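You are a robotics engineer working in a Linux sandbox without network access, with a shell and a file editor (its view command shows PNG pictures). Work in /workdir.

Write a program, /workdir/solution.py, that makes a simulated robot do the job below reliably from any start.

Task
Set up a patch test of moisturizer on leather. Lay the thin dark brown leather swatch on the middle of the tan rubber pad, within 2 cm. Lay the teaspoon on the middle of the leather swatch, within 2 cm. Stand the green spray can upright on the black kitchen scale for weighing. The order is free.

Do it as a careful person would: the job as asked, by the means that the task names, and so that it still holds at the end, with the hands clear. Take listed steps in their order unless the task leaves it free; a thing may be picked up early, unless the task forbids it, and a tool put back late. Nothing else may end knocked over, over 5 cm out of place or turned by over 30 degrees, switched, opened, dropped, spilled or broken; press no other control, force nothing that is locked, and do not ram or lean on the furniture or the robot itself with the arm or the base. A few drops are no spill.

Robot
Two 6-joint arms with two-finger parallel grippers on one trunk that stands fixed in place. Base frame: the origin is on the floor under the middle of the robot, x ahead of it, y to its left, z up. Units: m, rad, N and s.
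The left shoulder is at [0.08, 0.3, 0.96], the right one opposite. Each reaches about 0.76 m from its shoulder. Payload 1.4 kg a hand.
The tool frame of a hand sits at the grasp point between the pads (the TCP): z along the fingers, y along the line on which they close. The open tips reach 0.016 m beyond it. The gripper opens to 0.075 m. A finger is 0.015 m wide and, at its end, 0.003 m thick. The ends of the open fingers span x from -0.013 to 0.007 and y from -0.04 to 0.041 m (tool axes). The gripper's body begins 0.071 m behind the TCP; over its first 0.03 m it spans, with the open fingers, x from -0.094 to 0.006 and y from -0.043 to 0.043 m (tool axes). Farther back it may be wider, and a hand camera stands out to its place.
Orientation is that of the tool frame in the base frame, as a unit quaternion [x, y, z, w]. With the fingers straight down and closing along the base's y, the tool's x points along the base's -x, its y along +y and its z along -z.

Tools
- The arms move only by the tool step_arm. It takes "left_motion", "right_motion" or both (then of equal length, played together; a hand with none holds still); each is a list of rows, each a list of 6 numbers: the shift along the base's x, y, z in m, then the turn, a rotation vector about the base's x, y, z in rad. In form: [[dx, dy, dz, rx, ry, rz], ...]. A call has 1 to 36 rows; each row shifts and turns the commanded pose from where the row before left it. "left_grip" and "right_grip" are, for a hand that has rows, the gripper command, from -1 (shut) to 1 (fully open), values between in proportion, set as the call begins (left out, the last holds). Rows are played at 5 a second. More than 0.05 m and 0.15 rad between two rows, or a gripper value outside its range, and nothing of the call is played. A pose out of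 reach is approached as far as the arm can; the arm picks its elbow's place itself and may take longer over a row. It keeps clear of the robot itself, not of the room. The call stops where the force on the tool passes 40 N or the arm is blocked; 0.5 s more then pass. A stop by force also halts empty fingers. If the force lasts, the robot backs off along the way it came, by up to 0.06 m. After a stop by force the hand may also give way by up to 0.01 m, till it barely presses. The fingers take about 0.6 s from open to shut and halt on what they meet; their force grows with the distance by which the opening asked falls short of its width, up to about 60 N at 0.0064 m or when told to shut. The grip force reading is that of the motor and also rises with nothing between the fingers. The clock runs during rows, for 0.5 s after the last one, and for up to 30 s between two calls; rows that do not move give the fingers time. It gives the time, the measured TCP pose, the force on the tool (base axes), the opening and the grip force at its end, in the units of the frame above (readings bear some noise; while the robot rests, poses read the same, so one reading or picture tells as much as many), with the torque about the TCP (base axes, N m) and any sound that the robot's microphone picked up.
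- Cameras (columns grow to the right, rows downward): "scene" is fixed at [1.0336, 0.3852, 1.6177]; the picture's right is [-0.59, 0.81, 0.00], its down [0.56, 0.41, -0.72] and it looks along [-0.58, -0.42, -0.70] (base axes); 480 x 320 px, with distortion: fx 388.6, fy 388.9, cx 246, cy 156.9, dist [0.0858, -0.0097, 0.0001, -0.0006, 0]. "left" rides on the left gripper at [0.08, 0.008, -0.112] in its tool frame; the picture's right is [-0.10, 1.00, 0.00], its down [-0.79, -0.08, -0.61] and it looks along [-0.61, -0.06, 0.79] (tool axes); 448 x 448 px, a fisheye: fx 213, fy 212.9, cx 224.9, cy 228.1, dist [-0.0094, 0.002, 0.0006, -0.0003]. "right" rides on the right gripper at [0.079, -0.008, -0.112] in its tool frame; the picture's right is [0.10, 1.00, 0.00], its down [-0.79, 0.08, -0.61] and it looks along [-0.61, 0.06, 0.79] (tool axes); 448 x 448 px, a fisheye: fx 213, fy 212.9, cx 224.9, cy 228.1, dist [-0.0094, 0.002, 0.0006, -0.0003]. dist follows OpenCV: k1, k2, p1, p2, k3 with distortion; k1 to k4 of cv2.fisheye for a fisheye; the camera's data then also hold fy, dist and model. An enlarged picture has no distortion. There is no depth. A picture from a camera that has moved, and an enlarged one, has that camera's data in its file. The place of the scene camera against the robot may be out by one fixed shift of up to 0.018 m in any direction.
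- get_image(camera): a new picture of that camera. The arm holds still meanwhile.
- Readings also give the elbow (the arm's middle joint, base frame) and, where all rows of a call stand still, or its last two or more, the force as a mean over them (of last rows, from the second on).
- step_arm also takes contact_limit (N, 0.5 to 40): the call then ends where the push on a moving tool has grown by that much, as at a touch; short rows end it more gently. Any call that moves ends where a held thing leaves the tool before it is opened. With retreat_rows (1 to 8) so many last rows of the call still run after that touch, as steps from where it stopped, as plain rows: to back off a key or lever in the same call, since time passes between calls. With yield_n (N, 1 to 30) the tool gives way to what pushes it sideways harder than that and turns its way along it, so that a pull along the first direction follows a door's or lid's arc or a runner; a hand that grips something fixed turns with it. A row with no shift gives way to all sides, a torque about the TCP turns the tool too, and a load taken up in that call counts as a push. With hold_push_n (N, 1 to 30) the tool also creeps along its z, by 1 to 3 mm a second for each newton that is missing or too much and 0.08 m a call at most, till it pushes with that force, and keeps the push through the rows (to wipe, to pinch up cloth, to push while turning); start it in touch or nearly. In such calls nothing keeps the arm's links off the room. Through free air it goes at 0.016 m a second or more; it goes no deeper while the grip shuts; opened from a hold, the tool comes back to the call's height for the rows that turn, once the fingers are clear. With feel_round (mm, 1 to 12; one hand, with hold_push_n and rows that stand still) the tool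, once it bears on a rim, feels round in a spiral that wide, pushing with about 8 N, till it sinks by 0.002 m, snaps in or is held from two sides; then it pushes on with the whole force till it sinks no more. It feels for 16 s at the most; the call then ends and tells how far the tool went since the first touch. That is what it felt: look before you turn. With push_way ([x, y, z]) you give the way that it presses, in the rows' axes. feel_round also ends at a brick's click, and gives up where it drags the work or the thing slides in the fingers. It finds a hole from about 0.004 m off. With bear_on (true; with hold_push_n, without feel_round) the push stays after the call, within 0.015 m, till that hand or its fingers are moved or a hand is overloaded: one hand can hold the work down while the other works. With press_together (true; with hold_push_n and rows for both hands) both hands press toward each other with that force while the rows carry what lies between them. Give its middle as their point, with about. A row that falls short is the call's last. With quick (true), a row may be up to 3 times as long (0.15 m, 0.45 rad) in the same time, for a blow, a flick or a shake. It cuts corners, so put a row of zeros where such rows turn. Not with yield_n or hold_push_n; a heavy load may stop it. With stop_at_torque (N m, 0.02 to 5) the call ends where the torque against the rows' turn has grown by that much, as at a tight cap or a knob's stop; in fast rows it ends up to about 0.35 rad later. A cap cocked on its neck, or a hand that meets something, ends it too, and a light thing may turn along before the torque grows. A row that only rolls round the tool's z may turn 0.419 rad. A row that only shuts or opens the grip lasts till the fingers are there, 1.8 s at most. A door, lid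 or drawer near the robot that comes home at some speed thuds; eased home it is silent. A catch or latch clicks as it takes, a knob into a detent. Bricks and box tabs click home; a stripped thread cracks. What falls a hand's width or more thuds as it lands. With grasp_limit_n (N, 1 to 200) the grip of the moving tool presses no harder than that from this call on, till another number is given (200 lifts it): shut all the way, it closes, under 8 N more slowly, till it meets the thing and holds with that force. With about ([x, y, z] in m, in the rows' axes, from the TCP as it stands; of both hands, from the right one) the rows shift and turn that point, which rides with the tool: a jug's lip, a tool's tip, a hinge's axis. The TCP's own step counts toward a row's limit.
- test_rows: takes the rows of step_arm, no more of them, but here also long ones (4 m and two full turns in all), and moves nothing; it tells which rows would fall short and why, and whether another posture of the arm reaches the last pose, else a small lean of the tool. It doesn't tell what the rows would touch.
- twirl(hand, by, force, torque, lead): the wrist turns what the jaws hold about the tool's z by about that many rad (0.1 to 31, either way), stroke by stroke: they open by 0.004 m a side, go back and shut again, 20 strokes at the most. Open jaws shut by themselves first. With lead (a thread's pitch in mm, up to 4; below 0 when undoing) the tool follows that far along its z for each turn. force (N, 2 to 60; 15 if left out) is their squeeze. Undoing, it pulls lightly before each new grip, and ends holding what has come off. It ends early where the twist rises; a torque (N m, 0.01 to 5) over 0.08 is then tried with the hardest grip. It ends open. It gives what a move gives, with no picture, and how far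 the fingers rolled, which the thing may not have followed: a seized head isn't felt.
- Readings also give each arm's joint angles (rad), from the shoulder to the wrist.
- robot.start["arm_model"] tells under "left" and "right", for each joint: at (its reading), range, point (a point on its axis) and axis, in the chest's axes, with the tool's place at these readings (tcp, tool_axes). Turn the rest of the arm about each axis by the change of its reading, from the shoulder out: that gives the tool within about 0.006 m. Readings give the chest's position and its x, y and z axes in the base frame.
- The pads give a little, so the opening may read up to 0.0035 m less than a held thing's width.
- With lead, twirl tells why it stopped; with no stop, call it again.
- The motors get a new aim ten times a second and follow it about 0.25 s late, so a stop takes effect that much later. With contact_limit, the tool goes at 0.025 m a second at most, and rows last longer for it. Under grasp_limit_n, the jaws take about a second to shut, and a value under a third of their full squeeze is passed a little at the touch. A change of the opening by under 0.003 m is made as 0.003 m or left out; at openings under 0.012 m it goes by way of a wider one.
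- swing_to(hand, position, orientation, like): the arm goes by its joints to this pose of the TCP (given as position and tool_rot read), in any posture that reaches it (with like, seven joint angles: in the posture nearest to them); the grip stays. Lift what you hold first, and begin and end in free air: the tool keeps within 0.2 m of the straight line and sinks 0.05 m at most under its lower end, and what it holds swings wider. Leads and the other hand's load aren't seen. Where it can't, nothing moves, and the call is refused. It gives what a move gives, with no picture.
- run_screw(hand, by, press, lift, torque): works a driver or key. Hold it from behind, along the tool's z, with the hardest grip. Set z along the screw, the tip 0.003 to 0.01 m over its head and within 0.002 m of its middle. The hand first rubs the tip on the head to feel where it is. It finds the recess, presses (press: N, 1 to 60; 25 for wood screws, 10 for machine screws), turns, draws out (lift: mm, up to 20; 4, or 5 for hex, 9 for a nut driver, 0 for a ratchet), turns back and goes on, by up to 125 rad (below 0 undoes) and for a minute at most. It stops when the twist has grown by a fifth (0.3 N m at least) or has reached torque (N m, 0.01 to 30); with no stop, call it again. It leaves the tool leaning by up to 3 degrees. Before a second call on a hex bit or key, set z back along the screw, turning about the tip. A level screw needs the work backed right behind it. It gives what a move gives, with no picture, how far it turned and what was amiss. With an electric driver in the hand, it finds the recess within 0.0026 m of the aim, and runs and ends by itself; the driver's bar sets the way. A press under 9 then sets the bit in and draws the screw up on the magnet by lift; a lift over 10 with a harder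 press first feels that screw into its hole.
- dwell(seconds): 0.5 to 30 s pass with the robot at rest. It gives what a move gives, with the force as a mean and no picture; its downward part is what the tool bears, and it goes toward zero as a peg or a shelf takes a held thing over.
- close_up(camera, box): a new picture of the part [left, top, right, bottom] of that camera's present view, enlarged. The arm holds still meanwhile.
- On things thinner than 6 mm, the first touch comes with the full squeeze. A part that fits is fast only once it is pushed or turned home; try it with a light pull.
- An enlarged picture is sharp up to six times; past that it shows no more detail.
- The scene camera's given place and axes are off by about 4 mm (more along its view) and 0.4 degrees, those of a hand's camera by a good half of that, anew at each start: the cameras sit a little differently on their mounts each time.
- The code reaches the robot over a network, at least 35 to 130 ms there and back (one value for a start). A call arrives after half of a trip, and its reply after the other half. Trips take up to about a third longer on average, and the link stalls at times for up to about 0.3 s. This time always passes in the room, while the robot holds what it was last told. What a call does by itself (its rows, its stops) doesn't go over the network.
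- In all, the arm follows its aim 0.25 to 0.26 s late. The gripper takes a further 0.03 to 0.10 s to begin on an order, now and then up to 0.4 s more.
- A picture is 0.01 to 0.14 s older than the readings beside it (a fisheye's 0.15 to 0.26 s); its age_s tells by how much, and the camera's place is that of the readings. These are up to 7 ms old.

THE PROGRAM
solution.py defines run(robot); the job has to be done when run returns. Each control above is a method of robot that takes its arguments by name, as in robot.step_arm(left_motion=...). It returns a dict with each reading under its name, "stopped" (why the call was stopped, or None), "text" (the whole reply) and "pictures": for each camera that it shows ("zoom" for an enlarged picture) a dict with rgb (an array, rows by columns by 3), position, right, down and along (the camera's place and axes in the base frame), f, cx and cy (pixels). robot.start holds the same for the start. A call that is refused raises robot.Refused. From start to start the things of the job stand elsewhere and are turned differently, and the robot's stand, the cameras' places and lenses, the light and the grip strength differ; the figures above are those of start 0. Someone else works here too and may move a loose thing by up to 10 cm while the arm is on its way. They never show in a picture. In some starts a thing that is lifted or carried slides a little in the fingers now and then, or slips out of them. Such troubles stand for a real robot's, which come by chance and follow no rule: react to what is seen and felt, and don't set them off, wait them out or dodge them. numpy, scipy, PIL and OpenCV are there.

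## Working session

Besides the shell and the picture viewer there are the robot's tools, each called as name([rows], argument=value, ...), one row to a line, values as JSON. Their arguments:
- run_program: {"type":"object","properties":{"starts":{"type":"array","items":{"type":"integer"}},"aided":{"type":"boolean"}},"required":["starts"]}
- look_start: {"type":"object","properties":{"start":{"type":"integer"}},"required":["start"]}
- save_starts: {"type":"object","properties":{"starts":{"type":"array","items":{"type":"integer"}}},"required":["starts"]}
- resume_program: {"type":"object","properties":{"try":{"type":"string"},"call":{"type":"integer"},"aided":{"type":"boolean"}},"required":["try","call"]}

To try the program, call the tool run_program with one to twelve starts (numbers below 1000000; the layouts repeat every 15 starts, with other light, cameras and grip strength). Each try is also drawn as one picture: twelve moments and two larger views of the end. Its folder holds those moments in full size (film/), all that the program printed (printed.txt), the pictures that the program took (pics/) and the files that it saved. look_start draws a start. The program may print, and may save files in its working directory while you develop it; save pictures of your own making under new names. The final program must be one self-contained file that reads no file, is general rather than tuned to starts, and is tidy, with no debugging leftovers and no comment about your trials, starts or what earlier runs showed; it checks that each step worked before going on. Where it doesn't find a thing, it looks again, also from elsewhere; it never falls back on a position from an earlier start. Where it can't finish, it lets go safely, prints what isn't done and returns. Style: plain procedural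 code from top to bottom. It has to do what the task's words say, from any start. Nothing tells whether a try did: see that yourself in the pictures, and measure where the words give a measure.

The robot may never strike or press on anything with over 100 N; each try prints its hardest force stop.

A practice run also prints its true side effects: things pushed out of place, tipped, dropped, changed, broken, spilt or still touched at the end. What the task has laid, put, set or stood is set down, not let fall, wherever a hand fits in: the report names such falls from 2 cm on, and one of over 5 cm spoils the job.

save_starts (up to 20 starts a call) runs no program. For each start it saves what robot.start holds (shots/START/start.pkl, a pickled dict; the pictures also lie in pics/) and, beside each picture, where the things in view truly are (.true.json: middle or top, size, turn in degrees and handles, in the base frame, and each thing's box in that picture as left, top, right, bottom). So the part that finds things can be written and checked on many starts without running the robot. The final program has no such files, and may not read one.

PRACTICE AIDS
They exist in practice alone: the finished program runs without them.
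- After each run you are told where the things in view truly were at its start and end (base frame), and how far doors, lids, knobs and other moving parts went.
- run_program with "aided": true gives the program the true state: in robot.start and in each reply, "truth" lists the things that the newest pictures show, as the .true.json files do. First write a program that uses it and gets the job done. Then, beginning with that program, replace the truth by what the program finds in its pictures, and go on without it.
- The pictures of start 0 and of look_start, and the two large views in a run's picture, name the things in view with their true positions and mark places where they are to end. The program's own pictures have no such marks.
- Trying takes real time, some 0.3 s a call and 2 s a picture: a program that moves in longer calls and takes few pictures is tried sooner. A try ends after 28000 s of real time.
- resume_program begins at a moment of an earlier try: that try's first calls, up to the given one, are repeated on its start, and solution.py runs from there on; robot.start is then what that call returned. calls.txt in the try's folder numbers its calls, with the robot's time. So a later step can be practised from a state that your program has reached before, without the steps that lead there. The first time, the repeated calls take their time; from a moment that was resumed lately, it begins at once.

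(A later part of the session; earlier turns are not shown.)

```bash
cd /workdir && cat parts/40_plan.py
```

```text
# ---------------------------------------------------------------- choosing grips

SWATCH_DIP, SWATCH_LETGO_DIP = 14 * DEG, 24 * DEG
CAN_GRIP_HEIGHT = 0.118
ARCH = np.array([-0.004, 0, 0.009])  # where the spoon's handle is pinched


def best_of(options, what):
    """The option with the highest worth, from (room, liking, option); room counts up to 0.025."""
    options = [(min(spare, 0.025) + liking, option) for spare, liking, option in options if spare > 0.002]
    if not options:
        raise Setback(f"no way to {what}")
    return max(options, key=lambda pair: pair[0])


def outside(kind, places):
    """How far places lie beyond a flat thing's outline, as seen from above; below 0 within it."""
    sides = ConvexHull(SHAPE[kind][:, :2]).equations
    return ((np.asarray(places) - world[kind][0]) @ world[kind][1][:, :2] @ sides[:, :2].T + sides[:, 2]).max(-1)


def overlap(kind, pose, other):
    """How far a thing at this pose reaches over another."""
    points = SHAPE[kind] @ pose[1].T + pose[0]
    return -outside(other, np.linspace(points[:, None], points, 6)).min()


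def run_to(kind, start, direction, limit, beyond):
    """How far it is along a line until one is this far beyond a thing's outline, or back within that."""
    steps = np.arange(0, limit, 0.001)
    out = outside(kind, start + steps[:, None] * direction) > beyond
    return min(steps[out != out[0]], default=limit)


def awkward(hand, pose):
    """A small cost for a wrist that is bent sideways and for an arm that is nearly straight."""
    q = joints(hand, pose)
    return 0.0 if q is None else 0.005 * abs(q[4]) + 0.3 * max(0.04 - slack(q), 0)


def yaws_toward(hand, place, step=10):
    return heading(place - BASE[hand]) + np.arange(-60, 61, step) * DEG


def swatch_laid(in_hand, yaw):
    """The held swatch's pose on the pad's middle, with the fingers toward yaw."""
    return at_height(world["pad"][0], PAD_TOP), turn((yaw - heading(in_hand[1][2])) * UP)


def swatch_laying(in_hand, yaw):
    """Tool poses that lay the held swatch on the pad's middle: far edge down, near edge down, fingers out."""
    laid, ahead = swatch_laid(in_hand, yaw), level(yaw)
    flat = join(laid, inverse(in_hand))
    hinge = np.cross(UP, ahead)
    far = laid[0] + ahead * (SHAPE["swatch"] @ laid[1].T @ ahead).max()
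    dip = turn(SWATCH_DIP * hinge)
    leaning = (far + dip @ (flat[0] - far), dip @ flat[1])
    axes = pointing(yaw, SWATCH_LETGO_DIP, np.sign(flat[1][2, 1]) * np.pi / 2)
    low = (at_height(flat[0] - 0.004 * ahead, PAD_TOP + 0.022), axes)
    return leaning, low, moved(low, -0.05 * ahead)


def plan_swatch_laying(hand, in_hand):
    """The worth of the best way to lay the held swatch, and the fingers' yaw for it."""
    blocks, options = obstacles(hand, ("swatch", "pad")), []
    for yaw in yaws_toward(hand, world["pad"][0]):
        leaning, low, out = swatch_laying(in_hand, yaw)
        spare = min(room(hand, [moved(leaning, 0.02 * UP), moved(leaning, 0.07 * UP)], blocks, 0, ("swatch", in_hand)),
                    room(hand, [moved(pose, 0.01 * UP) for pose in (low, out)] + [moved(out, 0.1 * UP)], blocks, 0.02))
        askew = abs(swatch_laid(in_hand, yaw)[1][:, 0] @ world["pad"][1][:, 0])
        options.append((spare, -awkward(hand, leaning) - 0.003 * askew, yaw))
    return best_of(options, "lay the swatch on the pad")


def plan_swatch_grip():
    """The hand and the tool pose, in the swatch's frame, to take it by its faces where it overhangs."""
    swatch, options = world["swatch"], []
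    for hand in BASE:
        blocks = obstacles(hand, ("swatch", "pot"))
        for roll in (np.pi / 2, -np.pi / 2):
            grips = []
            for yaw, aside in itertools.product(yaws_toward(hand, swatch[0]), (-0.03, 0, 0.03)):
                ahead = swatch[1].T @ level(yaw)
                tip = aside * np.cross(UP, ahead) - np.sqrt(0.056 ** 2 - aside ** 2) * ahead
                place = swatch[0] + swatch[1] @ tip
                depth = run_to("swatch", place, -level(yaw), 0.1, 0)
                if depth < 0.022 or outside("swatch", place) > -0.016:
                    continue
                grip = (tip - (TIP + max(depth - 0.032, 0)) * ahead + 0.001 * UP, pointing(heading(ahead), 0, roll))
                pose = join(swatch, grip)
                spare = min(room(hand, [pose, backed(pose, 0.06), backed(pose, 0, 0.05)], blocks, 0.06),
                            room(hand, [backed(pose, 0.06, 0.05)], blocks, 0) - 0.005)
                grips.append((spare, -awkward(hand, pose) + 0.3 * min(depth, 0.03) - 0.05 * abs(aside), grip))
            try:
                worth, grip = best_of(grips, "grip the swatch")
                options.append((1, worth + plan_swatch_laying(hand, inverse(grip))[0], (hand, grip)))
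            except Setback:
                continue
    return best_of(options, "take the swatch to the pad")[1]


def swatch_strokes(goal):
    """Ways for a fingertip to slide the lying swatch toward a goal: (what it gains, where it lands, its stroke).

    It pushes square on a rear edge, on the pad or up to the pad, or else drags on top, where it slips part of the way.
    """
    middle, axes = world["swatch"]
    offset, length = at_height(goal - middle, 0), apart(goal, middle)
    strokes = [(min(0.15 * length, 0.006), middle - 0.025 * offset / length + 0.002 * UP, offset * min(1.8, 0.07 / length))]
    for quarter, aside in itertools.product(range(4), (0, 0.015, -0.015)):
        ahead = level(heading(axes[:, 0]) + quarter * np.pi / 2)
        edge = middle + aside * np.cross(UP, ahead) - SHAPE["swatch"][:, quarter % 2].max() * ahead
        need = np.clip(offset @ ahead, 0, 0.09)
        if outside("pad", edge - 0.011 * ahead) < -0.002:
            start, stroke = at_height(edge - 0.011 * ahead, PAD_TOP), need + 0.006
        elif outside("pad", edge) > 0.008:
            need = run_to("pad", edge, ahead, need, 0.004)
            start, stroke = at_height(edge - 0.024 * ahead, TABLE), need + 0.017
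        else:
            continue
        if need > 0.004:
            strokes.append((length - apart(offset, need * ahead) - 0.1 * abs(aside), start, stroke * ahead))
    return strokes


def plan_swatch_slide(goal):
    """The hand, the tool pose at which its shut fingertips land, and their stroke, to slide the swatch."""
    options = []
    for (gain, start, stroke), hand in itertools.product(swatch_strokes(goal), BASE):
        blocks = obstacles(hand, ("swatch", "pad", "table"))
        for pitch, yaw in itertools.product(np.arange(45, 91, 7.5) * DEG, yaws_toward(hand, start, 20)):
            axes = pointing(yaw, pitch)
            pose = (start - TIP * axes[:, 2], axes)
            path = [moved(pose, t * stroke) for t in (0, 0.33, 0.67, 1)]
            spare = room(hand, path + [backed(pose, 0.03, 0.03), moved(path[-1], 0.03 * UP)], blocks, 0)
            options.append((spare, 2 * gain + 0.03 * pitch - awkward(hand, pose), (hand, pose, stroke)))
    return best_of(options, "slide the swatch")[1]


def scale_pan():
    """The middle of the weighing pan. The scale's display is at its -y end."""
    return join(world["scale"], (np.array([0, 0.018, 0.018]), np.eye(3)))[0]


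def on_pan(place, within):
    return np.abs((place - scale_pan()) @ world["scale"][1])[:2].max() < within


def over_scale(hand, pose):
    """Where a can is held before it is stood at this tool pose: higher, and nearer to the shoulder."""
    return moved(pose, 0.04 * UP - 0.02 * level(heading(pose[0] - BASE[hand])))


def plan_can_standing(hand, in_hand, start, doubt=0.0):
    """The worth of the best way to stand the held can on the scale from a tool pose, and the can's pose there.

    The scale may be nearer than it seems by doubt.
    """
    blocks, options, start = obstacles(hand, ("can", "scale")), [], joints(hand, start)
    for dx, dy in itertools.product(np.arange(-0.048 - doubt, 0.041, 0.008), (-0.032, -0.016, 0, 0.016, 0.032)):
        foot = scale_pan() + world["scale"][1] @ [dx, dy, 0]
        for yaw in heading(foot - BASE[hand]) + np.arange(-30, 31, 7.5) * DEG:
            stood = (foot, turn((yaw - heading(in_hand[1][2])) * UP))
            pose = join(stood, inverse(in_hand))
            spare = room(hand, [pose, over_scale(hand, pose), backed(pose, 0.06, 0.02)], blocks, OPEN)
            options.append((spare, -awkward(hand, pose) - 9 * np.hypot(dx, dy) ** 2, stood))
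    options = sorted((o for o in options if o[0] > 0), key=lambda o: -min(o[0], 0.025) - o[1])[:25]
    for k, (spare, liking, stood) in enumerate(options):
        path = way(start, joints(hand, over_scale(hand, join(stood, inverse(in_hand))))) if start is not None else []
        blocked = any(clearance(arm_balls(hand, q, 0.05, ("can", in_hand)), blocks) < 0 for q in path[::2])
        options[k] = (spare, liking - 0.012 * blocked, stood)
    return best_of(options, "stand the can on the scale")


def plan_can_rest(hand, in_hand):
    """The held can's pose on the nearest clear place, on the table or on the scale."""
    can, options = join(tool(hand), in_hand), []
    blocks = {TABLE: obstacles(hand, ("can", "table")), SCALE_TOP: obstacles(hand, ("can", "table", "scale"))}
    for dx, dy in itertools.product(np.arange(-0.09, 0.091, 0.01), repeat=2):
        foot = can[0] + [dx, dy, 0]
        z = SCALE_TOP if on_pan(foot, 0.04) else TABLE
        stood = (at_height(foot, z), turn(np.cross(can[1][:, 2], UP)) @ can[1])
        pose = join(stood, inverse(in_hand))
        if foot[0] > min(world["can"][0][0], world["pad"][0][0]) - 0.03:
            spare = room(hand, [pose, moved(pose, 0.03 * UP)], blocks[z], OPEN, ("can", in_hand))
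            options.append((spare - 0.006, -np.hypot(dx, dy), stood))
    return best_of(options, "put the can down")[1]


def can_nearing(hand, pose, back):
    """A tool pose drawn back from a grip on the can: level where it stands, and less steep where it lies."""
    if pose[1][2, 2] > -0.5:
        return moved(pose, -back * level(heading(pose[1][:, 2])))
    rise = 10 * back * max(-pose[1][2, 2] - 0.7, 0) * np.cross(level(heading(pose[0] - BASE[hand])), UP)
    return backed((pose[0], turn(rise) @ pose[1]), back)


def can_grips(hand, can, pitch, blocks, height=CAN_GRIP_HEIGHT, roll=0.0):
    """Options (room, liking, tool pose in the can's frame) to grip a can; pitch is how the fingers dip toward its foot."""
    options = []
    for yaw in (-0.22, 0, 0.22) if lying(can) else yaws_toward(hand, can[0]) - heading(can[1][:, 0]):
        grip = backed((height * UP, pointing(yaw, pitch, roll)), 0.004 * lying(can))
        pose = join(can, grip)
        path = [can_nearing(hand, pose, back) for back in (0, 0.05, 0.1)] + [moved(pose, 0.04 * UP)]
        options.append((room(hand, path, blocks, OPEN), -awkward(hand, pose), grip))
    return options


def plan_can_grip():
    """The hand and the tool pose, in the can's frame, to take it round its body so that it can be stood."""
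    can, options = world["can"], []
    for hand, pitch in itertools.product(BASE, np.array([0, 4, 8, 12, 16]) * DEG):
        try:
            blocks = obstacles(hand, ("can", "table") if lying(can) else ("can",))
            worth, grip = best_of(can_grips(hand, can, pitch, blocks), "grip the can")
            lifted = moved(join(can, grip), 0.04 * UP)
            options.append((1, worth + plan_can_standing(hand, inverse(grip), lifted, 0.024)[0], (hand, grip)))
        except Setback:
            continue
    return best_of(options, "take the can to the scale")[1]


def plan_can_relay(hand, in_hand):
    """The worth of the best place to lay the held can so that it can be taken from straight above, and its pose there."""
    blocks, options = obstacles(hand, ("can", "table")), []
    for dx, dy, yaw in itertools.product((0.05, 0.08, 0.11, 0.14), np.arange(-0.15, 0.16, 0.05), np.arange(-120, 121, 15) * DEG):
        can = lying_can(np.array([table["edge"] + dx, BASE[hand][1] + dy, TABLE]), yaw)
        pose = join(can, inverse(in_hand))
        spare = room(hand, [pose, moved(pose, 0.04 * UP), backed(pose, 0.05)], blocks, OPEN, ("can", in_hand))
        if spare > 0:
            spare = min(spare, max(option[0] for option in can_grips(hand, can, 4 * DEG, blocks)))
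            options.append((spare, 0.05 * dx - 0.01 * apart(can[0], world["can"][0]) - awkward(hand, pose), can))
    return best_of(options, "lay the can within easy reach")


def plan_can_fetch():
    """The hand and the tool pose, in the can's frame, to take a lying can in a way that only serves to move it."""
    options = []
    styles = [(-52, 0.035, 0), (-45, 0.06, 0), (-30, 0.07, 0), (-15, 0.07, 0), (0, 0.07, 0)]
    styles += [(pitch, CAN_GRIP_HEIGHT, np.pi) for pitch in (0, 15, 30, 45)]
    for hand, (pitch, height, roll) in itertools.product(BASE, styles):
        try:
            grips = can_grips(hand, world["can"], pitch * DEG, obstacles(hand, ("can", "table")), height, roll)
            worth, grip = best_of(grips, "grip the can")
            options.append((1, worth + plan_can_relay(hand, inverse(grip))[0] + 0.1 * height, (hand, grip)))
        except Setback:
            continue
    return best_of(options, "take up the lying can")[1]


def spoon_laying(in_hand, axes):
    """The tool pose, with these axes, at which the held spoon lies on the middle of the swatch."""
    return world["swatch"][0] + 0.002 * UP - axes @ in_hand[0], axes


def plan_spoon_laying(hand, in_hand, axes):
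    """The worth of the best way to turn the tool's axes about the vertical to lay the spoon, and the axes then."""
    blocks, options = obstacles(hand, ("spoon", "swatch", "pad", "table")), []
    for yaw in np.arange(0, 360, 10) * DEG:
        pose = spoon_laying(in_hand, turn(yaw * UP) @ axes)
        spare = room(hand, [pose, moved(pose, 0.035 * UP), backed(pose, 0.03, 0.04)], blocks, 0.03, ("spoon", in_hand))
        across = abs(np.sin(heading(pose[1] @ in_hand[1][:, 0]) - heading(world["swatch"][1][:, 0])))
        options.append((spare, -awkward(hand, pose) - 0.012 * max(across - 0.5, 0), pose[1]))
    return best_of(options, "lay the spoon on the swatch")


def plan_spoon_grip():
    """The hand and the tool pose, in the spoon's frame, to pinch the arch of its handle."""
    spoon, options = world["spoon"], []
    for hand, pitch, yaw, roll in itertools.product(BASE, np.arange(45, 91, 5) * DEG, (0, np.pi), (0, np.pi)):
        axes = pointing(yaw, pitch, roll)
        grip = (at_height(ARCH, 0.002) - TIP * axes[:, 2], axes)
        pose = join(spoon, grip)
        spare = room(hand, [pose, moved(pose, 0.04 * UP), backed(pose, 0.03, 0.04)],
                     obstacles(hand, ("spoon", "swatch", "pad", "table")), 0.04)
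        try:
            if spare > 0:
                liking = plan_spoon_laying(hand, inverse(grip), pose[1])[0] - awkward(hand, pose)
                options.append((spare, liking - 0.01 * abs(pitch - 70 * DEG), (hand, grip)))
        except Setback:
            continue
    return best_of(options, "take the spoon to the swatch")[1]
```

```bash
cd /workdir && cat parts/50_find.py
```

```text
# ---------------------------------------------------------------- finding things

# The share of a thing's outline that has to be seen, and the share at which no other place is tried.
ENOUGH = {"pad": 0.45, "scale": 0.45, "swatch": 0.45, "can": 0.55, "spoon": 0.35}
SURE = {"pad": 0.65, "scale": 0.65, "swatch": 0.8, "can": 0.72, "spoon": 0.75}
NEARBY = (0.008, 0.008, 0.008, 0, 0, 0.06)
HAND_ERROR = np.array([0.013, 0.013, 0.008, 0.04, 0.04, 0.04])
latest = {}  # each camera's latest whole picture, as it came


def placed(camera, picture):
    """A hand's picture with the camera where the tool is taken to be."""
    if camera == "scene":
        return picture
    twist, place = bias[camera][1], np.array(reading[camera + "_position"])
    return dict(picture, position=tool(camera)[0] + twist @ (picture["position"] - place),
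                **{axis: twist @ picture[axis] for axis in ("right", "down", "along")})


def look(robot, camera, white=None):
    reply = robot.get_image(camera=camera)
    latest[camera] = develop(placed(camera, reply["pictures"][camera]), white)
    return latest[camera]


def close_view(robot, camera, kind, pose, margin=0.03):
    """An enlarged picture of a thing; None where that place is out of the camera's sight."""
    whole = latest[camera]
    pixels = project(whole, SHAPE[kind] @ pose[1].T + pose[0])
    if in_picture(whole, pixels).mean() < 0.4:
        return None
    if camera != "scene":
        return whole
    border = margin * whole["f"] / np.linalg.norm(pose[0] - whole["position"])
    corners = np.clip([pixels.min(0) - border, pixels.max(0) + border], 0, whole["rgb"].shape[1::-1])
    reply = robot.close_up(camera=camera, box=[int(v) for v in corners.ravel()])
    return develop(reply["pictures"]["zoom"], whole["white"])


def surface(kind, pose):
    """The height of what a thing at this pose rests on; the mean, where it lies across an edge."""
    if kind == "swatch" and pose[0][2] > TABLE + 0.055:
        return POT_TOP
    if kind == "can" and lying(pose):
        return surface(kind, (pose[0] + 0.09 * pose[1][:, 2], np.eye(3))) + CAN_RADIUS
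    for other in {"swatch": ("pad", "scale"), "can": ("swatch", "pad", "scale"), "spoon": ("swatch", "pad", "scale")}.get(kind, ()):
        if other in world and world[other][0][2] < TABLE + 0.03:
            top = world[other][0][2] + SHAPE[other][:, 2].max()
            if outside(other, pose[0]) < 0:
                return top
            if kind != "can" and overlap(kind, pose, other) > 0.003:
                return (top + TABLE) / 2 + 0.002
    return TABLE


def settled(kind, pose):
    """The pose in which a thing would come to rest from this one."""
    if kind == "can" and lying(pose):
        axes = pointing(heading(pose[1][:, 2]), 0)
    else:
        axes = turn(heading(pose[1][:, 0]) * UP)
    return at_height(pose[0], surface(kind, (pose[0], axes))), axes


def resting(view, kind, pose):
    """A fitted pose slid along the line of sight onto what the thing rests on."""
    ray = pose[0] + pose[1] @ SHAPE[kind].mean(0) - view["position"]
    return moved(pose, ray * (surface(kind, pose) - pose[0][2]) / ray[2])


def face_scale(view, pose):
    """The scale's pose turned so that its display is at the -y end."""
    strip = np.array([[(x, y, 0.018) for x in np.linspace(-0.025, 0.025, 15) for y in (-0.09, -0.085, -0.08)]])
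    poses = [pose, (pose[0], turn(np.pi * UP) @ pose[1])]
    tones = [sample(view["tone"], project(view, strip @ axes.T + place))[0] for place, axes in poses]
    return poses[int(np.argmax([np.mean(tone[:, 0] - 4 * tone[:, 1]) for tone in tones]))]


def fit_either_way(view, kind, guess, spread):
    """As fit, but where a thing's two ends look much alike, it is also tried turned round."""
    found = [fit(view, kind, guess, spread)]
    if kind == "swatch" or kind == "can" and lying(guess):
        place, axes = found[0][0]
        found.append(fit(view, kind, (place + 0.21 * at_height(axes[:, 2], 0), turn(np.pi * UP) @ axes), spread))
    return max(found, key=lambda pair: pair[1])


def measure(robot, camera, kind, guess):
    """A resting thing's pose from a close view near the guess, and the share of its outline seen."""
    view = close_view(robot, camera, kind, guess)
    if view is None:
        return guess, 0.0
    spread = NEARBY if camera == "scene" else (0.006, 0.006, 0.001, 0, 0, 0.06)
    pose, share = fit_either_way(view, kind, guess, spread)
    pose = resting(view, kind, pose)
    return face_scale(view, pose) if kind == "scale" else pose, share


def guesses(view, kind):
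    """Rough poses of a thing from a whole picture, the likeliest first."""
    if kind == "spoon":
        found = candidates(view, kind, TABLE + 0.004, table["edge"], 6)
        return [pose for score, pose in found if score > 0.2 * found[0][0]]
    found = candidates(view, kind, PAD_TOP if kind == "swatch" else TABLE, table["edge"], 2)
    if kind == "swatch":
        found += candidates(view, kind, POT_TOP, table["edge"], 2)
    if kind == "can":
        found += candidates(view, kind, TABLE, table["edge"], 3, upright=True)
    ranked = []
    for score, pose in found:
        if score > 0.25 * max(pair[0] for pair in found):
            upright = kind == "can" and not lying(pose)
            pose, share = fit(view, kind, pose, (0.025, 0.025, 0.005, 0, 0, 0) if upright else (0.007, 0.007, 0.005, 0, 0, 0.06))
            ranked.append((score ** 0.5 * share + upright, pose))
    return [pose for worth, pose in sorted(ranked, key=lambda pair: -pair[0])]


def find(robot, camera, kind):
    """A thing's pose by a camera's latest picture: where it last was, else anywhere. None where it is not seen."""
    pose, share = measure(robot, camera, kind, settled(kind, world[kind])) if kind in world else (None, 0.0)
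    to_beat = share + (0.42 if kind == "spoon" else 0.1)
    for guess in guesses(latest[camera], kind) if share < SURE[kind] else []:
        other = measure(robot, camera, kind, guess)
        if apart(other[0][0], guess[0]) > 0.015:
            other = measure(robot, camera, kind, other[0])
        if other[1] > to_beat:
            pose, share = other
            to_beat = share
        if share >= SURE[kind]:
            break
    return pose if share >= ENOUGH[kind] else None


def note(kind, pose):
    world[kind] = pose
    if kind == "swatch" and pose[0][2] > TABLE + 0.055:
        world["pot"] = (at_height(pose[0], TABLE), np.eye(3))


def survey(robot):
    """Note where the scene camera sees the things that no hand holds. Gives those that it does not see."""
    view, unseen = look(robot, "scene"), []
    table.setdefault("edge", table_edge(view))
    for kind in SHAPE:
        if kind not in [held[0] for held in load.values()]:
            pose = find(robot, "scene", kind)
            if pose is None:
                unseen.append(kind)
            else:
                note(kind, pose)
    return unseen


def confirm(robot, kind):
    """Raise a setback where a thing is seen to have left its place."""
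    pose, share = measure(robot, "scene", kind, world[kind])
    if share < SURE[kind]:
        look(robot, "scene")
        pose = find(robot, "scene", kind)
    if pose is not None and apart(pose[0], world[kind][0]) > 0.008:
        note(kind, pose)
        raise Setback(f"the {kind} has been moved")


def correct_hand(hand, change):
    """The hand's camera sees the things moved by this change: the tool is truly moved the other way."""
    now = tool(hand)
    true = join(inverse(change), now)
    bias[hand] = (bias[hand][0] + true[0] - now[0], true[1] @ now[1].T @ bias[hand][1])


def landmarks(view, hand, without=None):
    held = load[hand][0] if hand in load else None
    return {kind: pose for kind, pose in world.items() if kind in SHAPE and kind not in (held, without)
            and in_picture(view, project(view, SHAPE[kind] @ pose[1].T + pose[0])).mean() > 0.3}


def orient_hand(robot, hand, without=None):
    """Correct where the tool is taken to be, by whatever known things its camera sees."""
    view = look(robot, hand)
    things = landmarks(view, hand, without)
    if things:
        change, shares = fit_together(view, things, view["position"], HAND_ERROR)
        if max(shares.values()) > 0.5:
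            correct_hand(hand, change)


def locate_hand(robot, hand, kind, loose=1.0):
    """Correct where the tool is taken to be: by all that its camera sees, then by the thing that it is to work on.

    Later looks from closer by are less loose. They show little of the table, and the hand shades the thing.
    """
    view = look(robot, hand, latest[hand]["white"] if loose < 1 else None)
    things = landmarks(view, hand)
    if kind not in things:
        raise Setback(f"the {kind} is out of the {hand} hand's sight")
    change, shares = fit_together(view, things, view["position"], loose * HAND_ERROR)
    seen, share = fit(view, kind, join(change, world[kind]), (0.003, 0.003, 0.002, 0.004, 0.004, 0.01))
    if max(share, shares[kind]) < (0.3 if kind == "swatch" else ENOUGH[kind]) * (1 + loose) / 2:
        raise Setback(f"the {hand} hand does not see the {kind} where it should be")
    correct_hand(hand, join(seen, inverse(world[kind])))


def between_fingers(hand, seen_from):
    """How far along the tool's y the latest picture, taken at that tool pose, shows the middle between the fingers."""
    view, shifts = latest[hand], np.linspace(-0.005, 0.005, 41)

    def brightness(y):
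        points = np.array([[(-0.005, y + shift, z) for z in np.linspace(-0.008, 0.012, 12)] for shift in shifts])
        return sample(view["tone"], project(view, points @ seen_from[1].T + seen_from[0]))[..., 0].mean(1)

    steps = [brightness(side * (gap(hand) / 2 - 0.001)) - brightness(side * (gap(hand) / 2 + 0.001)) for side in (1, -1)]
    edges = [shifts[step.argmax()] for step in steps if step.max() > 0.2]
    return np.mean(edges) if len(edges) == 2 and np.ptp(edges) < 0.003 else 0.0


def see_load(robot, hand, camera, spread):
    """Measure how the held thing sits in the hand."""
    kind, in_hand = load[hand]
    guess = join(tool(hand), in_hand)
    view = close_view(robot, camera, kind, guess, 0.04) if camera == "scene" else look(robot, hand)
    if view is not None:
        change, shares = fit_together(view, {kind: guess}, tool(hand)[0], spread)
        if shares[kind] >= ENOUGH[kind]:
            load[hand] = (kind, join(inverse(tool(hand)), join(change, guess)))


def hidden(hand, q):
    """The share of the work area that an arm in this posture hides from the scene camera."""
    eye, balls = latest["scene"]["position"], arm_balls(hand, q, OPEN)
    rays = grid(TABLE, 0.04)[5:18, 5:31].reshape(-1, 3) - eye
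    rays /= np.linalg.norm(rays, axis=1, keepdims=True)
    beside = np.linalg.norm(np.cross(rays[:, None], balls[:, :3] - eye), axis=-1) - balls[:, 3]
    return (beside.min(1) < 0.01).mean()


def folded(hand, swing):
    """Joint angles with the hand drawn in and high, turned outward by swing."""
    return np.array([swing if hand == "left" else -swing, -0.35, 1.75, 1.2, 0, 0])


def park(robot, hand):
    """Fold an arm away, where it hides least."""
    blocks = obstacles(hand)
    goal = min((folded(hand, swing) for swing in (0.2, 0.5, 0.8, 1.1, 1.4, -0.2)),
               key=lambda q: hidden(hand, q) + 0.01 * abs(q[0]) + (clearance(arm_balls(hand, q, OPEN), blocks) < 0.05))
    if np.abs(present_joints(hand) - goal).max() > 0.15:
        travel(robot, hand, posture(hand, goal)[0], within=0.03)
    bias[hand] = (bias[hand][0], np.eye(3))


def lookouts(kind):
    """Hands and tool poses from which to look for a thing."""
    poses = [(hand, posture(hand, folded(hand, swing))[0]) for swing in (-0.5, 0.0, 0.5) for hand in BASE]
    if kind == "spoon":
        places = [world[kind][0]] if kind in world else []
        for place in places + [np.array([x, y, TABLE]) for y in (0.3, 0.5, 0.1) for x in (0.48, 0.62)]:
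            hand = min(BASE, key=lambda h: apart(BASE[h], place))
            yaw = heading(place - BASE[hand])
            views = [(at_height(place - 0.04 * level(yaw), TABLE + 0.13), pointing(yaw, pitch * DEG)) for pitch in (60, 50, 40)]
            poses[-6:-6] = [(hand, pose) for pose in views if room(hand, [pose], obstacles(hand), OPEN) > 0.015][:1]
    return poses


def search(robot, kind):
    """Look for a thing from several places with the hands' cameras. Tells whether it was found."""
    for hand, lookout in lookouts(kind):
        try:
            travel(robot, hand, lookout, opening=OPEN, within=0.03)
        except Setback:
            continue
        orient_hand(robot, hand, kind)
        look(robot, hand)
        pose = find(robot, hand, kind)
        if pose is not None:
            note(kind, pose)
        park(robot, hand)
        if pose is not None:
            return True
    return False
```

```bash
cd /workdir && cat parts/60_steps.py; cat dev/tail.py; cat dev/job.sh
```

```text
# ---------------------------------------------------------------- the steps

def grip(robot, hand, kind, force=200):
    play(robot, hand, [], opening=0, still=7, grasp_limit_n=force)
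    if not WIDTH[kind][0] < gap(hand) < WIDTH[kind][1]:
        raise Setback(f"the {hand} hand has missed the {kind}")
    load[hand] = (kind, join(inverse(tool(hand)), world[kind]))


def lower(robot, hand, pose, beyond=0.02):
    """Go down to a pose in small steps, or up to so far beyond it, until the tool or its load is felt to rest."""
    start, heights = tool(hand)[0] - pose[0], []
    for _ in range(45):
        now = tool(hand)
        height = now[0][2] - pose[0][2]
        heights.append(height)
        stalled = sum(before - height < 0.003 for before in heights[:-1])
        if stalled >= (3 if height < 0.008 else 8):
            return
        if height < -beyond:
            break
        step = 0.008 if height > 0.025 else 0.004
        aim = pose[0] + start * np.clip((height - step - 0.008) / max(start[2] - 0.008, 0.001), 0, 1)
        play(robot, hand, [moved(now, at_height(aim - now[0], 0) * (0.7 if height > 0.004 else 0) - step * UP)])
    raise Setback(f"the {hand} hand feels nothing to rest on")


def withdraw(robot, hand):
    """Take an empty hand away from what it worked on."""
    for back in (0.065, 0.045, 0.025):
        pose = backed(tool(hand), back, 0.02)
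        if room(hand, [pose], obstacles(hand, SHAPE), gap(hand)) > 0.005:
            return move(robot, hand, pose, step=0.012, within=0.02)


def let_go(robot, hand, opening):
    kind, in_hand = load.pop(hand)
    world[kind] = join(tool(hand), in_hand)
    play(robot, hand, [], opening=opening, still=3)
    withdraw(robot, hand)


def take_swatch(robot, hand, hold):
    pose = join(world["swatch"], hold)
    travel(robot, hand, backed(pose, 0.06, 0.05), opening=0)
    confirm(robot, "swatch")
    locate_hand(robot, hand, "swatch")
    move(robot, hand, backed(pose, 0.05), opening=0.06)
    confirm(robot, "swatch")
    move(robot, hand, pose, step=0.01, within=0.002)
    confirm(robot, "swatch")
    grip(robot, hand, "swatch")


def lay_swatch(robot, hand):
    yaw = plan_swatch_laying(hand, load[hand][1])[1]
    travel(robot, hand, moved(swatch_laying(load[hand][1], yaw)[0], 0.045 * UP))
    confirm(robot, "pad")
    locate_hand(robot, hand, "pad")
    for height in (0.015, 0):
        see_load(robot, hand, "scene", (0.01, 0.01, 0.001, 0.02, 0.02, 0.1))
        leaning, low, out = swatch_laying(load[hand][1], yaw)
        move(robot, hand, moved(leaning, height * UP), step=0.008)
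        confirm(robot, "pad")
    world["swatch"] = swatch_laid(load.pop(hand)[1], yaw)
    move(robot, hand, low, step=0.005, within=0.006, opening=0.024)
    move(robot, hand, out, step=0.008, within=0.012)
    move(robot, hand, moved(out, 0.06 * UP), within=0.02)


def slide_swatch(robot, goal):
    """Slide the lying swatch toward a goal with the fingertips."""
    hand, pose, stroke = plan_swatch_slide(goal)
    travel(robot, hand, backed(pose, 0.03, 0.03), opening=0)
    locate_hand(robot, hand, "swatch")
    move(robot, hand, moved(pose, 0.022 * UP), step=0.008, within=0.005)
    landing = pose[0] + TIP * pose[1][:, 2]
    if landing[2] < TABLE + 0.001 and outside("pad", world["swatch"][0]) < -0.005:
        move(robot, hand, moved(pose, 0.007 * UP), step=0.008, within=0.003)
    else:
        lower(robot, hand, pose)
    if abs(tool(hand)[0][2] - pose[0][2] - 0.003) < 0.009:
        if outside("swatch", landing) < 0:
            play(robot, hand, straight(tool(hand), moved(tool(hand), -0.025 * UP), 0.01))
        start, asked = tool(hand)[0], np.zeros(3)
        for _ in range(10):
            rest = at_height(pose[0] + stroke - tool(hand)[0], 0)
            if rest @ stroke < 0.003 * np.linalg.norm(stroke) or apart(asked, tool(hand)[0] - start) > 0.07:
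                break
            rest *= min(0.8, 0.03 / np.linalg.norm(rest))
            play(robot, hand, straight(tool(hand), moved(tool(hand), rest), 0.006))
            asked += rest
        # The arm is sprung by as much as it trails; that is taken back before the fingers lift.
        play(robot, hand, straight(tool(hand), moved(tool(hand), at_height(tool(hand)[0] - start - asked, 0)), 0.015))
    move(robot, hand, moved(tool(hand), 0.035 * UP), within=0.015)


def take_can(robot, hand, hold):
    pose = join(world["can"], hold)
    travel(robot, hand, moved(can_nearing(hand, pose, 0.1), (0 if lying(world["can"]) else 0.02) * UP), opening=OPEN)
    locate_hand(robot, hand, "can")
    move(robot, hand, can_nearing(hand, pose, 0.055))
    locate_hand(robot, hand, "can", 0.4)
    move(robot, hand, can_nearing(hand, pose, 0.045))
    move(robot, hand, pose, step=0.01)
    locate_hand(robot, hand, "can", 0.2)
    if apart(tool(hand)[0], pose[0]) > 0.004:
        move(robot, hand, pose, step=0.01)
    grip(robot, hand, "can")


def rest_can(robot, hand):
    """Stand a can that has slid down in the fingers on the nearest clear place."""
    axes = load[hand][1][1]
    load[hand] = ("can", (-np.interp(gap(hand), (0.03, 0.04, 0.051), (0.21, 0.177, 0.125)) * axes[:, 2], axes))
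    see_load(robot, hand, hand, (0.008, 0.008, 0.012, 0.15, 0.15, 0))
    see_load(robot, hand, "scene", (0.006, 0.006, 0.003, 0.06, 0.06, 0))
    pose = join(plan_can_rest(hand, load[hand][1]), inverse(load[hand][1]))
    if apart(pose[0], tool(hand)[0]) > 0.02:
        move(robot, hand, moved(tool(hand), 0.025 * UP), step=0.008, within=0.01)
        move(robot, hand, (at_height(pose[0], max(pose[0][2] + 0.02, tool(hand)[0][2])), pose[1]), step=0.008, within=0.01)
    play(robot, hand, straight(tool(hand), (at_height(pose[0], tool(hand)[0][2]), pose[1]), 0.008))
    lower(robot, hand, pose, 0.05)
    let_go(robot, hand, OPEN)


def relay_can(robot, hand):
    pose = join(plan_can_relay(hand, load[hand][1])[1], inverse(load[hand][1]))
    travel(robot, hand, moved(pose, 0.04 * UP), within=0.012)
    lower(robot, hand, pose, 0.04)
    let_go(robot, hand, OPEN)


def stand_can(robot, hand):
    stood = plan_can_standing(hand, load[hand][1], tool(hand))[1]
    travel(robot, hand, over_scale(hand, join(stood, inverse(load[hand][1]))), within=0.02)
    confirm(robot, "scale")
    see_load(robot, hand, hand, (0.004, 0.004, 0.01, 0.06, 0.06, 0))
    see_load(robot, hand, "scene", (0.006, 0.006, 0.002, 0.02, 0.02, 0))
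    pose = join(stood, inverse(load[hand][1]))
    if room(hand, [pose], obstacles(hand, ("can", "scale")), OPEN) < 0:
        raise Setback("the can has shifted in the fingers")
    play(robot, hand, straight(tool(hand), (tool(hand)[0], pose[1]), 0.008))
    lower(robot, hand, pose)
    confirm(robot, "scale")
    let_go(robot, hand, OPEN)


def take_spoon(robot, hand, hold):
    pose = join(world["spoon"], hold)
    travel(robot, hand, backed(pose, 0.03, 0.03), opening=0.045)
    locate_hand(robot, hand, "spoon")
    move(robot, hand, moved(pose, 0.022 * UP), step=0.008, within=0.005, opening=0.028)
    locate_hand(robot, hand, "spoon", 0.4)
    lower(robot, hand, pose)
    play(robot, hand, [moved(tool(hand), 0.008 * UP)])
    for _ in range(4):
        seen_from = tool(hand)
        locate_hand(robot, hand, "spoon", 0.2)
        aside = join(inverse(tool(hand)), join(world["spoon"], (ARCH, np.eye(3))))[0][1] - between_fingers(hand, seen_from)
        if abs(aside) < 0.001:
            break
        play(robot, hand, [moved(tool(hand), aside * pose[1][:, 1])])
    grip(robot, hand, "spoon", 25)


def lay_spoon(robot, hand):
    see_load(robot, hand, hand, (0.004, 0.004, 0.002, 0.06, 0.06, 0.06))
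    axes = plan_spoon_laying(hand, load[hand][1], tool(hand)[1])[1]
    travel(robot, hand, moved(spoon_laying(load[hand][1], axes), 0.035 * UP))
    locate_hand(robot, hand, "swatch")
    see_load(robot, hand, hand, (0.004, 0.004, 0.002, 0.06, 0.06, 0.06))
    lower(robot, hand, spoon_laying(load[hand][1], axes))
    let_go(robot, hand, 0.024)


def carry(robot, hand, put):
    """Lift the held thing and put it in its place. Where that fails again and again, put it back."""
    taken = tool(hand)
    for attempt in range(7):
        try:
            if hangs_by_neck(hand):
                return rest_can(robot, hand)
            move(robot, hand, moved(tool(hand), (0.02 if attempt else 0.04) * UP), within=0.03 if attempt else 0.008)
            if attempt > 1:
                travel(robot, hand, moved(taken, 0.04 * UP), within=0.02)
            if attempt > 4:
                lower(robot, hand, taken)
                return let_go(robot, hand, min(gap(hand) + 0.04, OPEN))
            if attempt:
                survey(robot)
            return put(robot, hand)
        except (Setback, robot.Refused) as trouble:
            if hand not in load:
                raise
            print(trouble)


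def bring(robot, plan, take, put):
    """Take a thing and put it in its place. The hand ends empty, whatever happens."""
    hand, hold = plan
    try:
        take(robot, hand, hold)
        carry(robot, hand, put)
    except (Setback, robot.Refused) as trouble:
        print(trouble)
        play(robot, hand, [], opening=min(gap(hand) + 0.024, OPEN), still=3)
        withdraw(robot, hand)
        bias[hand] = (np.zeros(3), np.eye(3))
    if hand in load:
        try:
            lower(robot, hand, moved(tool(hand), (TABLE - join(tool(hand), load[hand][1])[0][2]) * UP), 0.06)
        finally:
            let_go(robot, hand, min(gap(hand) + 0.04, OPEN))


def do_job(robot, kind):
    if kind == "spoon":
        bring(robot, plan_spoon_grip(), take_spoon, lay_spoon)
    elif kind == "can":
        try:
            plan, put = plan_can_grip(), stand_can
        except Setback:
            if not lying(world["can"]):
                raise
            plan, put = plan_can_fetch(), relay_can
        bring(robot, plan, take_can, put)
    elif world["swatch"][0][2] > TABLE + 0.055:
        bring(robot, plan_swatch_grip(), take_swatch, lay_swatch)
    else:
        slide_swatch(robot, world["pad"][0])


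PLACE = {"swatch": "pad", "can": "scale", "spoon": "swatch"}


def in_place(kind):
    if kind == "can":
        return not lying(world["can"]) and on_pan(world["can"][0], 0.058)
    return apart(world[kind][0], world[PLACE[kind]][0]) < 0.014 and world[kind][0][2] < TABLE + 0.03


def run(robot):
    reading.update(robot.start)
    latest["scene"] = robot.start["pictures"]["scene"]
    bias.update({hand: (np.zeros(3), np.eye(3)) for hand in BASE})
    left, tries, misses = list(PLACE), dict.fromkeys(PLACE, 0), dict.fromkeys(SHAPE, 0)
    for _ in range(28):
        try:
            for hand in BASE:
                if tool(hand)[0][2] < 0.97:
                    move(robot, hand, (at_height(tool(hand)[0], 1.0), tool(hand)[1]), step=0.03, within=0.02)
                park(robot, hand)
            unseen = [kind for kind in survey(robot) if misses[kind] > 1 or not search(robot, kind)]
            for kind in unseen:
                misses[kind] += 1
            seen = [kind for kind in PLACE if kind not in unseen and PLACE[kind] not in unseen]
            left = [kind for kind in PLACE if kind not in seen or not in_place(kind)]
            ready = [kind for kind in left if kind in seen and tries[kind] < 10 and PLACE[kind] not in left]
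            if not ready and all(misses[kind] > 1 for kind in unseen):
                break
            if ready:
                tries[ready[0]] += 1
                do_job(robot, ready[0])
        except (Setback, robot.Refused) as trouble:
            print(trouble)
    if left:
        print("Not done:", ", ".join(f"the {kind} on the {PLACE[kind]}" for kind in left))

# ---- development logging ----
import sys as _sys, pickle as _pickle, traceback as _tb
_LOG=open('log.txt','w'); _FITS=[]; _T={}
_NAME={'pad':'silicone swatch pad','swatch':'dry leather swatch','can':'aloe moisturizer spray','scale':'kitchen scale pan','spoon':'teaspoon','pot':'cotton bud pot'}
def _log(*a): _LOG.write(' '.join(str(x) for x in a)+'\n'); _LOG.flush()
def _mm(v): return '['+' '.join(f'{x*1e3:.0f}' for x in v)+']'
def _who():
    n=[f.name for f in _tb.extract_stack()[:-2] if not f.name.startswith(('_','<')) and f.name not in('run','play','fit','dropping','do_job','bring','carry')]
    return '>'.join(n[-3:])
_fit0=fit_together
def fit_together(view,things,pivot,spread):
    c,s=_fit0(view,things,pivot,spread); cam={'fisheye':'hand','radial':'scene',None:'zoom'}[view.get('model')]
    if cam!='scene':
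        p=c[0]+c[1]@pivot
        _log(f'  fit#{len(_FITS)} {cam} {_who()}',*[f'{k}={q:.2f}' for k,q in s.items()],f'at {_mm(p)} d={_mm(p-pivot)} rot={np.round(turn_between(np.eye(3),c[1])/DEG,1)}')
        _FITS.append(dict(view={k:v for k,v in view.items() if k!='tone'},things=dict(things),pivot=pivot,spread=spread,change=c,shares=s,who=_who()))
    return c,s
class _R:
    def __init__(s,r):
        s._r=r; s.start=dict(r.start); s.Refused=r.Refused; s.n=0
        if 'scene' not in s.start.get('pictures',{}): s.start['pictures']=r.get_image(camera='scene')['pictures']
        s.rng=np.random.default_rng(int(s.start['pictures']['scene']['rgb'].sum())+_CFG.get('seed',0)); s.drop=list(_CFG.get('drop',()))
    def dropping(s,f,k):
        h=[h for h in BASE if h+'_motion' in k][0]
        if h in load and load[h][0]=='can' and 'topple' in s.drop and _who().endswith('travel'):
            s.drop.remove('topple'); a=heading(tool(h)[1][:,2])+s.rng.uniform(-1.2,1.2); w=np.cross(UP,level(a))*0.12; _log('TOPPLE',a)
            f(**{h+'_motion':[[*map(float,level(a)*0.012-0.004*UP),*map(float,w)]]*3}); f(**{h+'_motion':[[0]*6]*4,h+'_grip':1})
            f(**{h+'_motion':[[*map(float,-level(a)*0.01+0.025*UP),0,0,0]]*4})
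            r=f(**{h+'_motion':[[0]*6]*4,h+'_grip':-1}); r['stopped']='test drop'; return r
        if h in load and load[h][0] in s.drop and _who().endswith('travel') and len(k[h+'_motion'])>6:
            kind=load[h][0]; s.drop.remove(kind); rows=k[h+'_motion']; n=1+int(s.rng.uniform(*_CFG.get('when',(0,1)))*(len(rows)-4))
            f(**{h+'_motion':rows[:n]}); _log('DROP',kind,n,len(rows))
            f(**{h+'_motion':rows[n:n+2],h+'_grip':2*(gap(h)+{'can':0.004,'swatch':0.07,'spoon':0.008}[kind])/OPEN-1})
            r=f(**{h+'_motion':[[0]*6]*4,h+'_grip':-1}); r['stopped']='test drop'; return r
        return f(**k)
    def __getattr__(s,n):
        f=getattr(s._r,n)
        def _g(**k):
            r=s.dropping(f,k) if n=='step_arm' else f(**k); s.n+=1
            if n=='step_arm':
                for h in BASE:
                    if h+'_motion' in k:
                        m=np.array(k[h+'_motion']); ex=[l for l in r['text'].split('\n') if not l.startswith(('left_','right_','chest','clock')) and 'allow a turn' not in l]
                        _log(f"c{s.n} t{r['clock']} {_who()} {h[0]} n{len(m)} d={_mm(m.sum(0)[:3])} p={_mm(np.array(r[h+'_position'])+bias[h][0])} z={r[h+'_position'][2]:.4f} F={r.get(h+'_mean force',r[h+'_wrist_force'])} gap={r[h+'_finger_gap']}/{r[h+'_finger_force']}",r['stopped'] or '',*ex)
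            for t in r.get('truth') or []:
                for kk,nn in _NAME.items():
                    if t['name']==nn:
                        v=(t.get('centre',t.get('top')),t.get('yaw'),t.get('tilt'),t.get('foot_top_z'))
                        if _T.get(kk)!=v: _T[kk]=v; _log('    TRUE',kk,*v)
            return r
        return _g
_run0=run
_job0=do_job
class _End(BaseException): pass
def do_job(robot,kind):
    _log('JOB',kind,{k:_mm(v[0]) for k,v in world.items()})
    if kind in _CFG.get('stop',()): raise _End()
    _job0(robot,kind)
def print(*a): _log('PRINT',*a); _sys.stdout.write(' '.join(map(str,a))[:150]+'\n')
def run(robot):
    for k in _CFG.get('skip',()): PLACE.pop(k)
    try: _run0(_R(robot))
    except _End: pass
    except Exception:
        _log(_tb.format_exc()); _sys.stdout.write(_tb.format_exc()[-300:])
    finally:
        _log('bias',{h:(_mm(b[0])) for h,b in bias.items()})
        _pickle.dump(_FITS,open('fits.pkl','wb'))
#!/bin/bash
# job.sh RUN n-th job, max lines, kinds whose truth is shown
awk -v k=$2 '/^JOB/{n++} n==k' /workdir/runs/$1/log.txt | grep -v "survey>\|park>\|confirm>" | awk -v t="${4:-can}" '!/TRUE/ || $2 ~ t' | sed 's/ z=[0-9.]*//; s/ t[0-9.]* / /; s/take_[a-z]*>//; s/stand_can>//; s/lay_[a-z]*>//; s/; the commanded.*//' | cut -c1-${5:-135} | head -${3:-60}
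```

```bash
cd /workdir && for s in 9 12 4; do echo "=== $s"; grep -n "JOB\|PRINT\|TOPPLE" runs/020_start$s/log.txt | cut -c1-220; done; ls runs/020_start9 runs/020_start9/film | head -40
```

```text
=== 9
17:JOB can {'pad': '[517 226 914]', 'scale': '[731 -19 914]', 'swatch': '[514 -78 1009]', 'pot': '[514 -78 914]', 'can': '[575 -308 914]', 'spoon': '[446 441 914]'}
36:PRINT the can has slid down in the fingers
57:JOB can {'pad': '[517 226 914]', 'scale': '[731 -19 914]', 'swatch': '[514 -78 1009]', 'pot': '[514 -78 914]', 'can': '[572 -303 914]', 'spoon': '[445 441 914]'}
78:TOPPLE -0.43366741196908015
81:PRINT the can has slipped out of the right hand
99:JOB can {'pad': '[517 226 914]', 'scale': '[731 -19 914]', 'swatch': '[514 -78 1009]', 'pot': '[514 -78 914]', 'can': '[593 -309 940]', 'spoon': '[445 441 914]'}
154:JOB can {'pad': '[517 226 914]', 'scale': '[731 -19 914]', 'swatch': '[514 -78 1009]', 'pot': '[514 -78 914]', 'can': '[483 -298 940]', 'spoon': '[445 441 914]'}
174:PRINT the can has slipped out of the right hand
193:JOB can {'pad': '[517 226 914]', 'scale': '[731 -19 914]', 'swatch': '[514 -78 1009]', 'pot': '[514 -78 914]', 'can': '[667 -289 940]', 'spoon': '[445 441 914]'}
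194:PRINT no way to take up the lying can
202:JOB can {'pad': '[517 226 914]', 'scale': '[731 -19 914]', 'swatch': '[514 -78 1009]', 'pot': '[514 -78 914]', 'can': '[667 -289 940]', 'spoon': '[445 441 914]'}
203:PRINT no way to take up the lying can
211:JOB can {'pad': '[517 226 914]', 'scale': '[731 -19 914]', 'swatch': '[514 -78 1009]', 'pot': '[514 -78 914]', 'can': '[667 -289 940]', 'spoon': '[445 441 914]'}
212:PRINT no way to take up the lying can
220:JOB can {'pad': '[517 226 914]', 'scale': '[731 -19 914]', 'swatch': '[514 -78 1009]', 'pot': '[514 -78 914]', 'can': '[667 -289 940]', 'spoon': '[445 441 914]'}
221:PRINT no way to take up the lying can
229:JOB can {'pad': '[517 226 914]', 'scale': '[731 -19 914]', 'swatch': '[514 -78 1009]', 'pot': '[514 -78 914]', 'can': '[667 -289 940]', 'spoon': '[445 441 914]'}
230:PRINT no way to take up the lying can
238:JOB can {'pad': '[517 226 914]', 'scale': '[731 -19 914]', 'swatch': '[514 -78 1009]', 'pot': '[514 -78 914]', 'can': '[667 -289 940]', 'spoon': '[445 441 914]'}
239:PRINT no way to take up the lying can
247:PRINT Not done: the can on the scale
=== 12
17:JOB can {'pad': '[532 195 914]', 'scale': '[753 -65 914]', 'swatch': '[602 -84 1009]', 'pot': '[602 -84 914]', 'can': '[639 -344 914]', 'spoon': '[581 409 914]'}
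38:TOPPLE -0.3504545349086092
41:PRINT the can has slipped out of the right hand
59:JOB can {'pad': '[532 195 914]', 'scale': '[753 -65 914]', 'swatch': '[602 -84 1009]', 'pot': '[602 -84 914]', 'can': '[660 -349 940]', 'spoon': '[581 409 914]'}
122:JOB can {'pad': '[532 195 914]', 'scale': '[753 -65 914]', 'swatch': '[602 -84 1009]', 'pot': '[602 -84 914]', 'can': '[471 -255 940]', 'spoon': '[581 409 914]'}
144:PRINT no clear way for the right arm
151:PRINT no clear way for the right arm
161:PRINT no clear way for the right arm
170:PRINT no clear way for the right arm
180:PRINT no clear way for the right arm
215:JOB can {'pad': '[532 195 914]', 'scale': '[753 -65 914]', 'swatch': '[602 -84 1009]', 'pot': '[602 -84 914]', 'can': '[466 -255 940]', 'spoon': '[581 409 914]'}
=== 4
15:JOB can {'pad': '[422 98 914]', 'scale': '[673 -146 914]', 'swatch': '[453 -139 1009]', 'pot': '[453 -139 914]', 'can': '[443 -333 914]', 'spoon': '[516 303 914]'}
34:TOPPLE 0.7278117465320211
39:PRINT the can has slipped out of the right hand
186:JOB can {'pad': '[422 98 914]', 'scale': '[673 -146 914]', 'swatch': '[452 -138 1009]', 'pot': '[452 -138 914]', 'can': '[382 -235 940]', 'spoon': '[516 303 914]'}
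187:PRINT no way to take up the lying can
254:JOB can {'pad': '[422 98 914]', 'scale': '[673 -146 914]', 'swatch': '[452 -138 1009]', 'pot': '[452 -138 914]', 'can': '[365 -242 940]', 'spoon': '[516 303 914]'}
276:PRINT no clear way for the right arm
327:JOB can {'pad': '[422 98 914]', 'scale': '[673 -145 914]', 'swatch': '[455 -134 1009]', 'pot': '[455 -134 914]', 'can': '[369 -410 940]', 'spoon': '[516 303 914]'}
runs/020_start9:
calls.txt
film
film.png
fits.pkl
log.txt
pics
printed.txt
solution.py

runs/020_start9/film:
00_0s.png
01_16s.png
02_33s.png
03_45s.png
04_62s.png
05_79s.png
06_90s.png
07_109s.png
08_128s.png
09_144s.png
10_148s.png
11_151s.png
```

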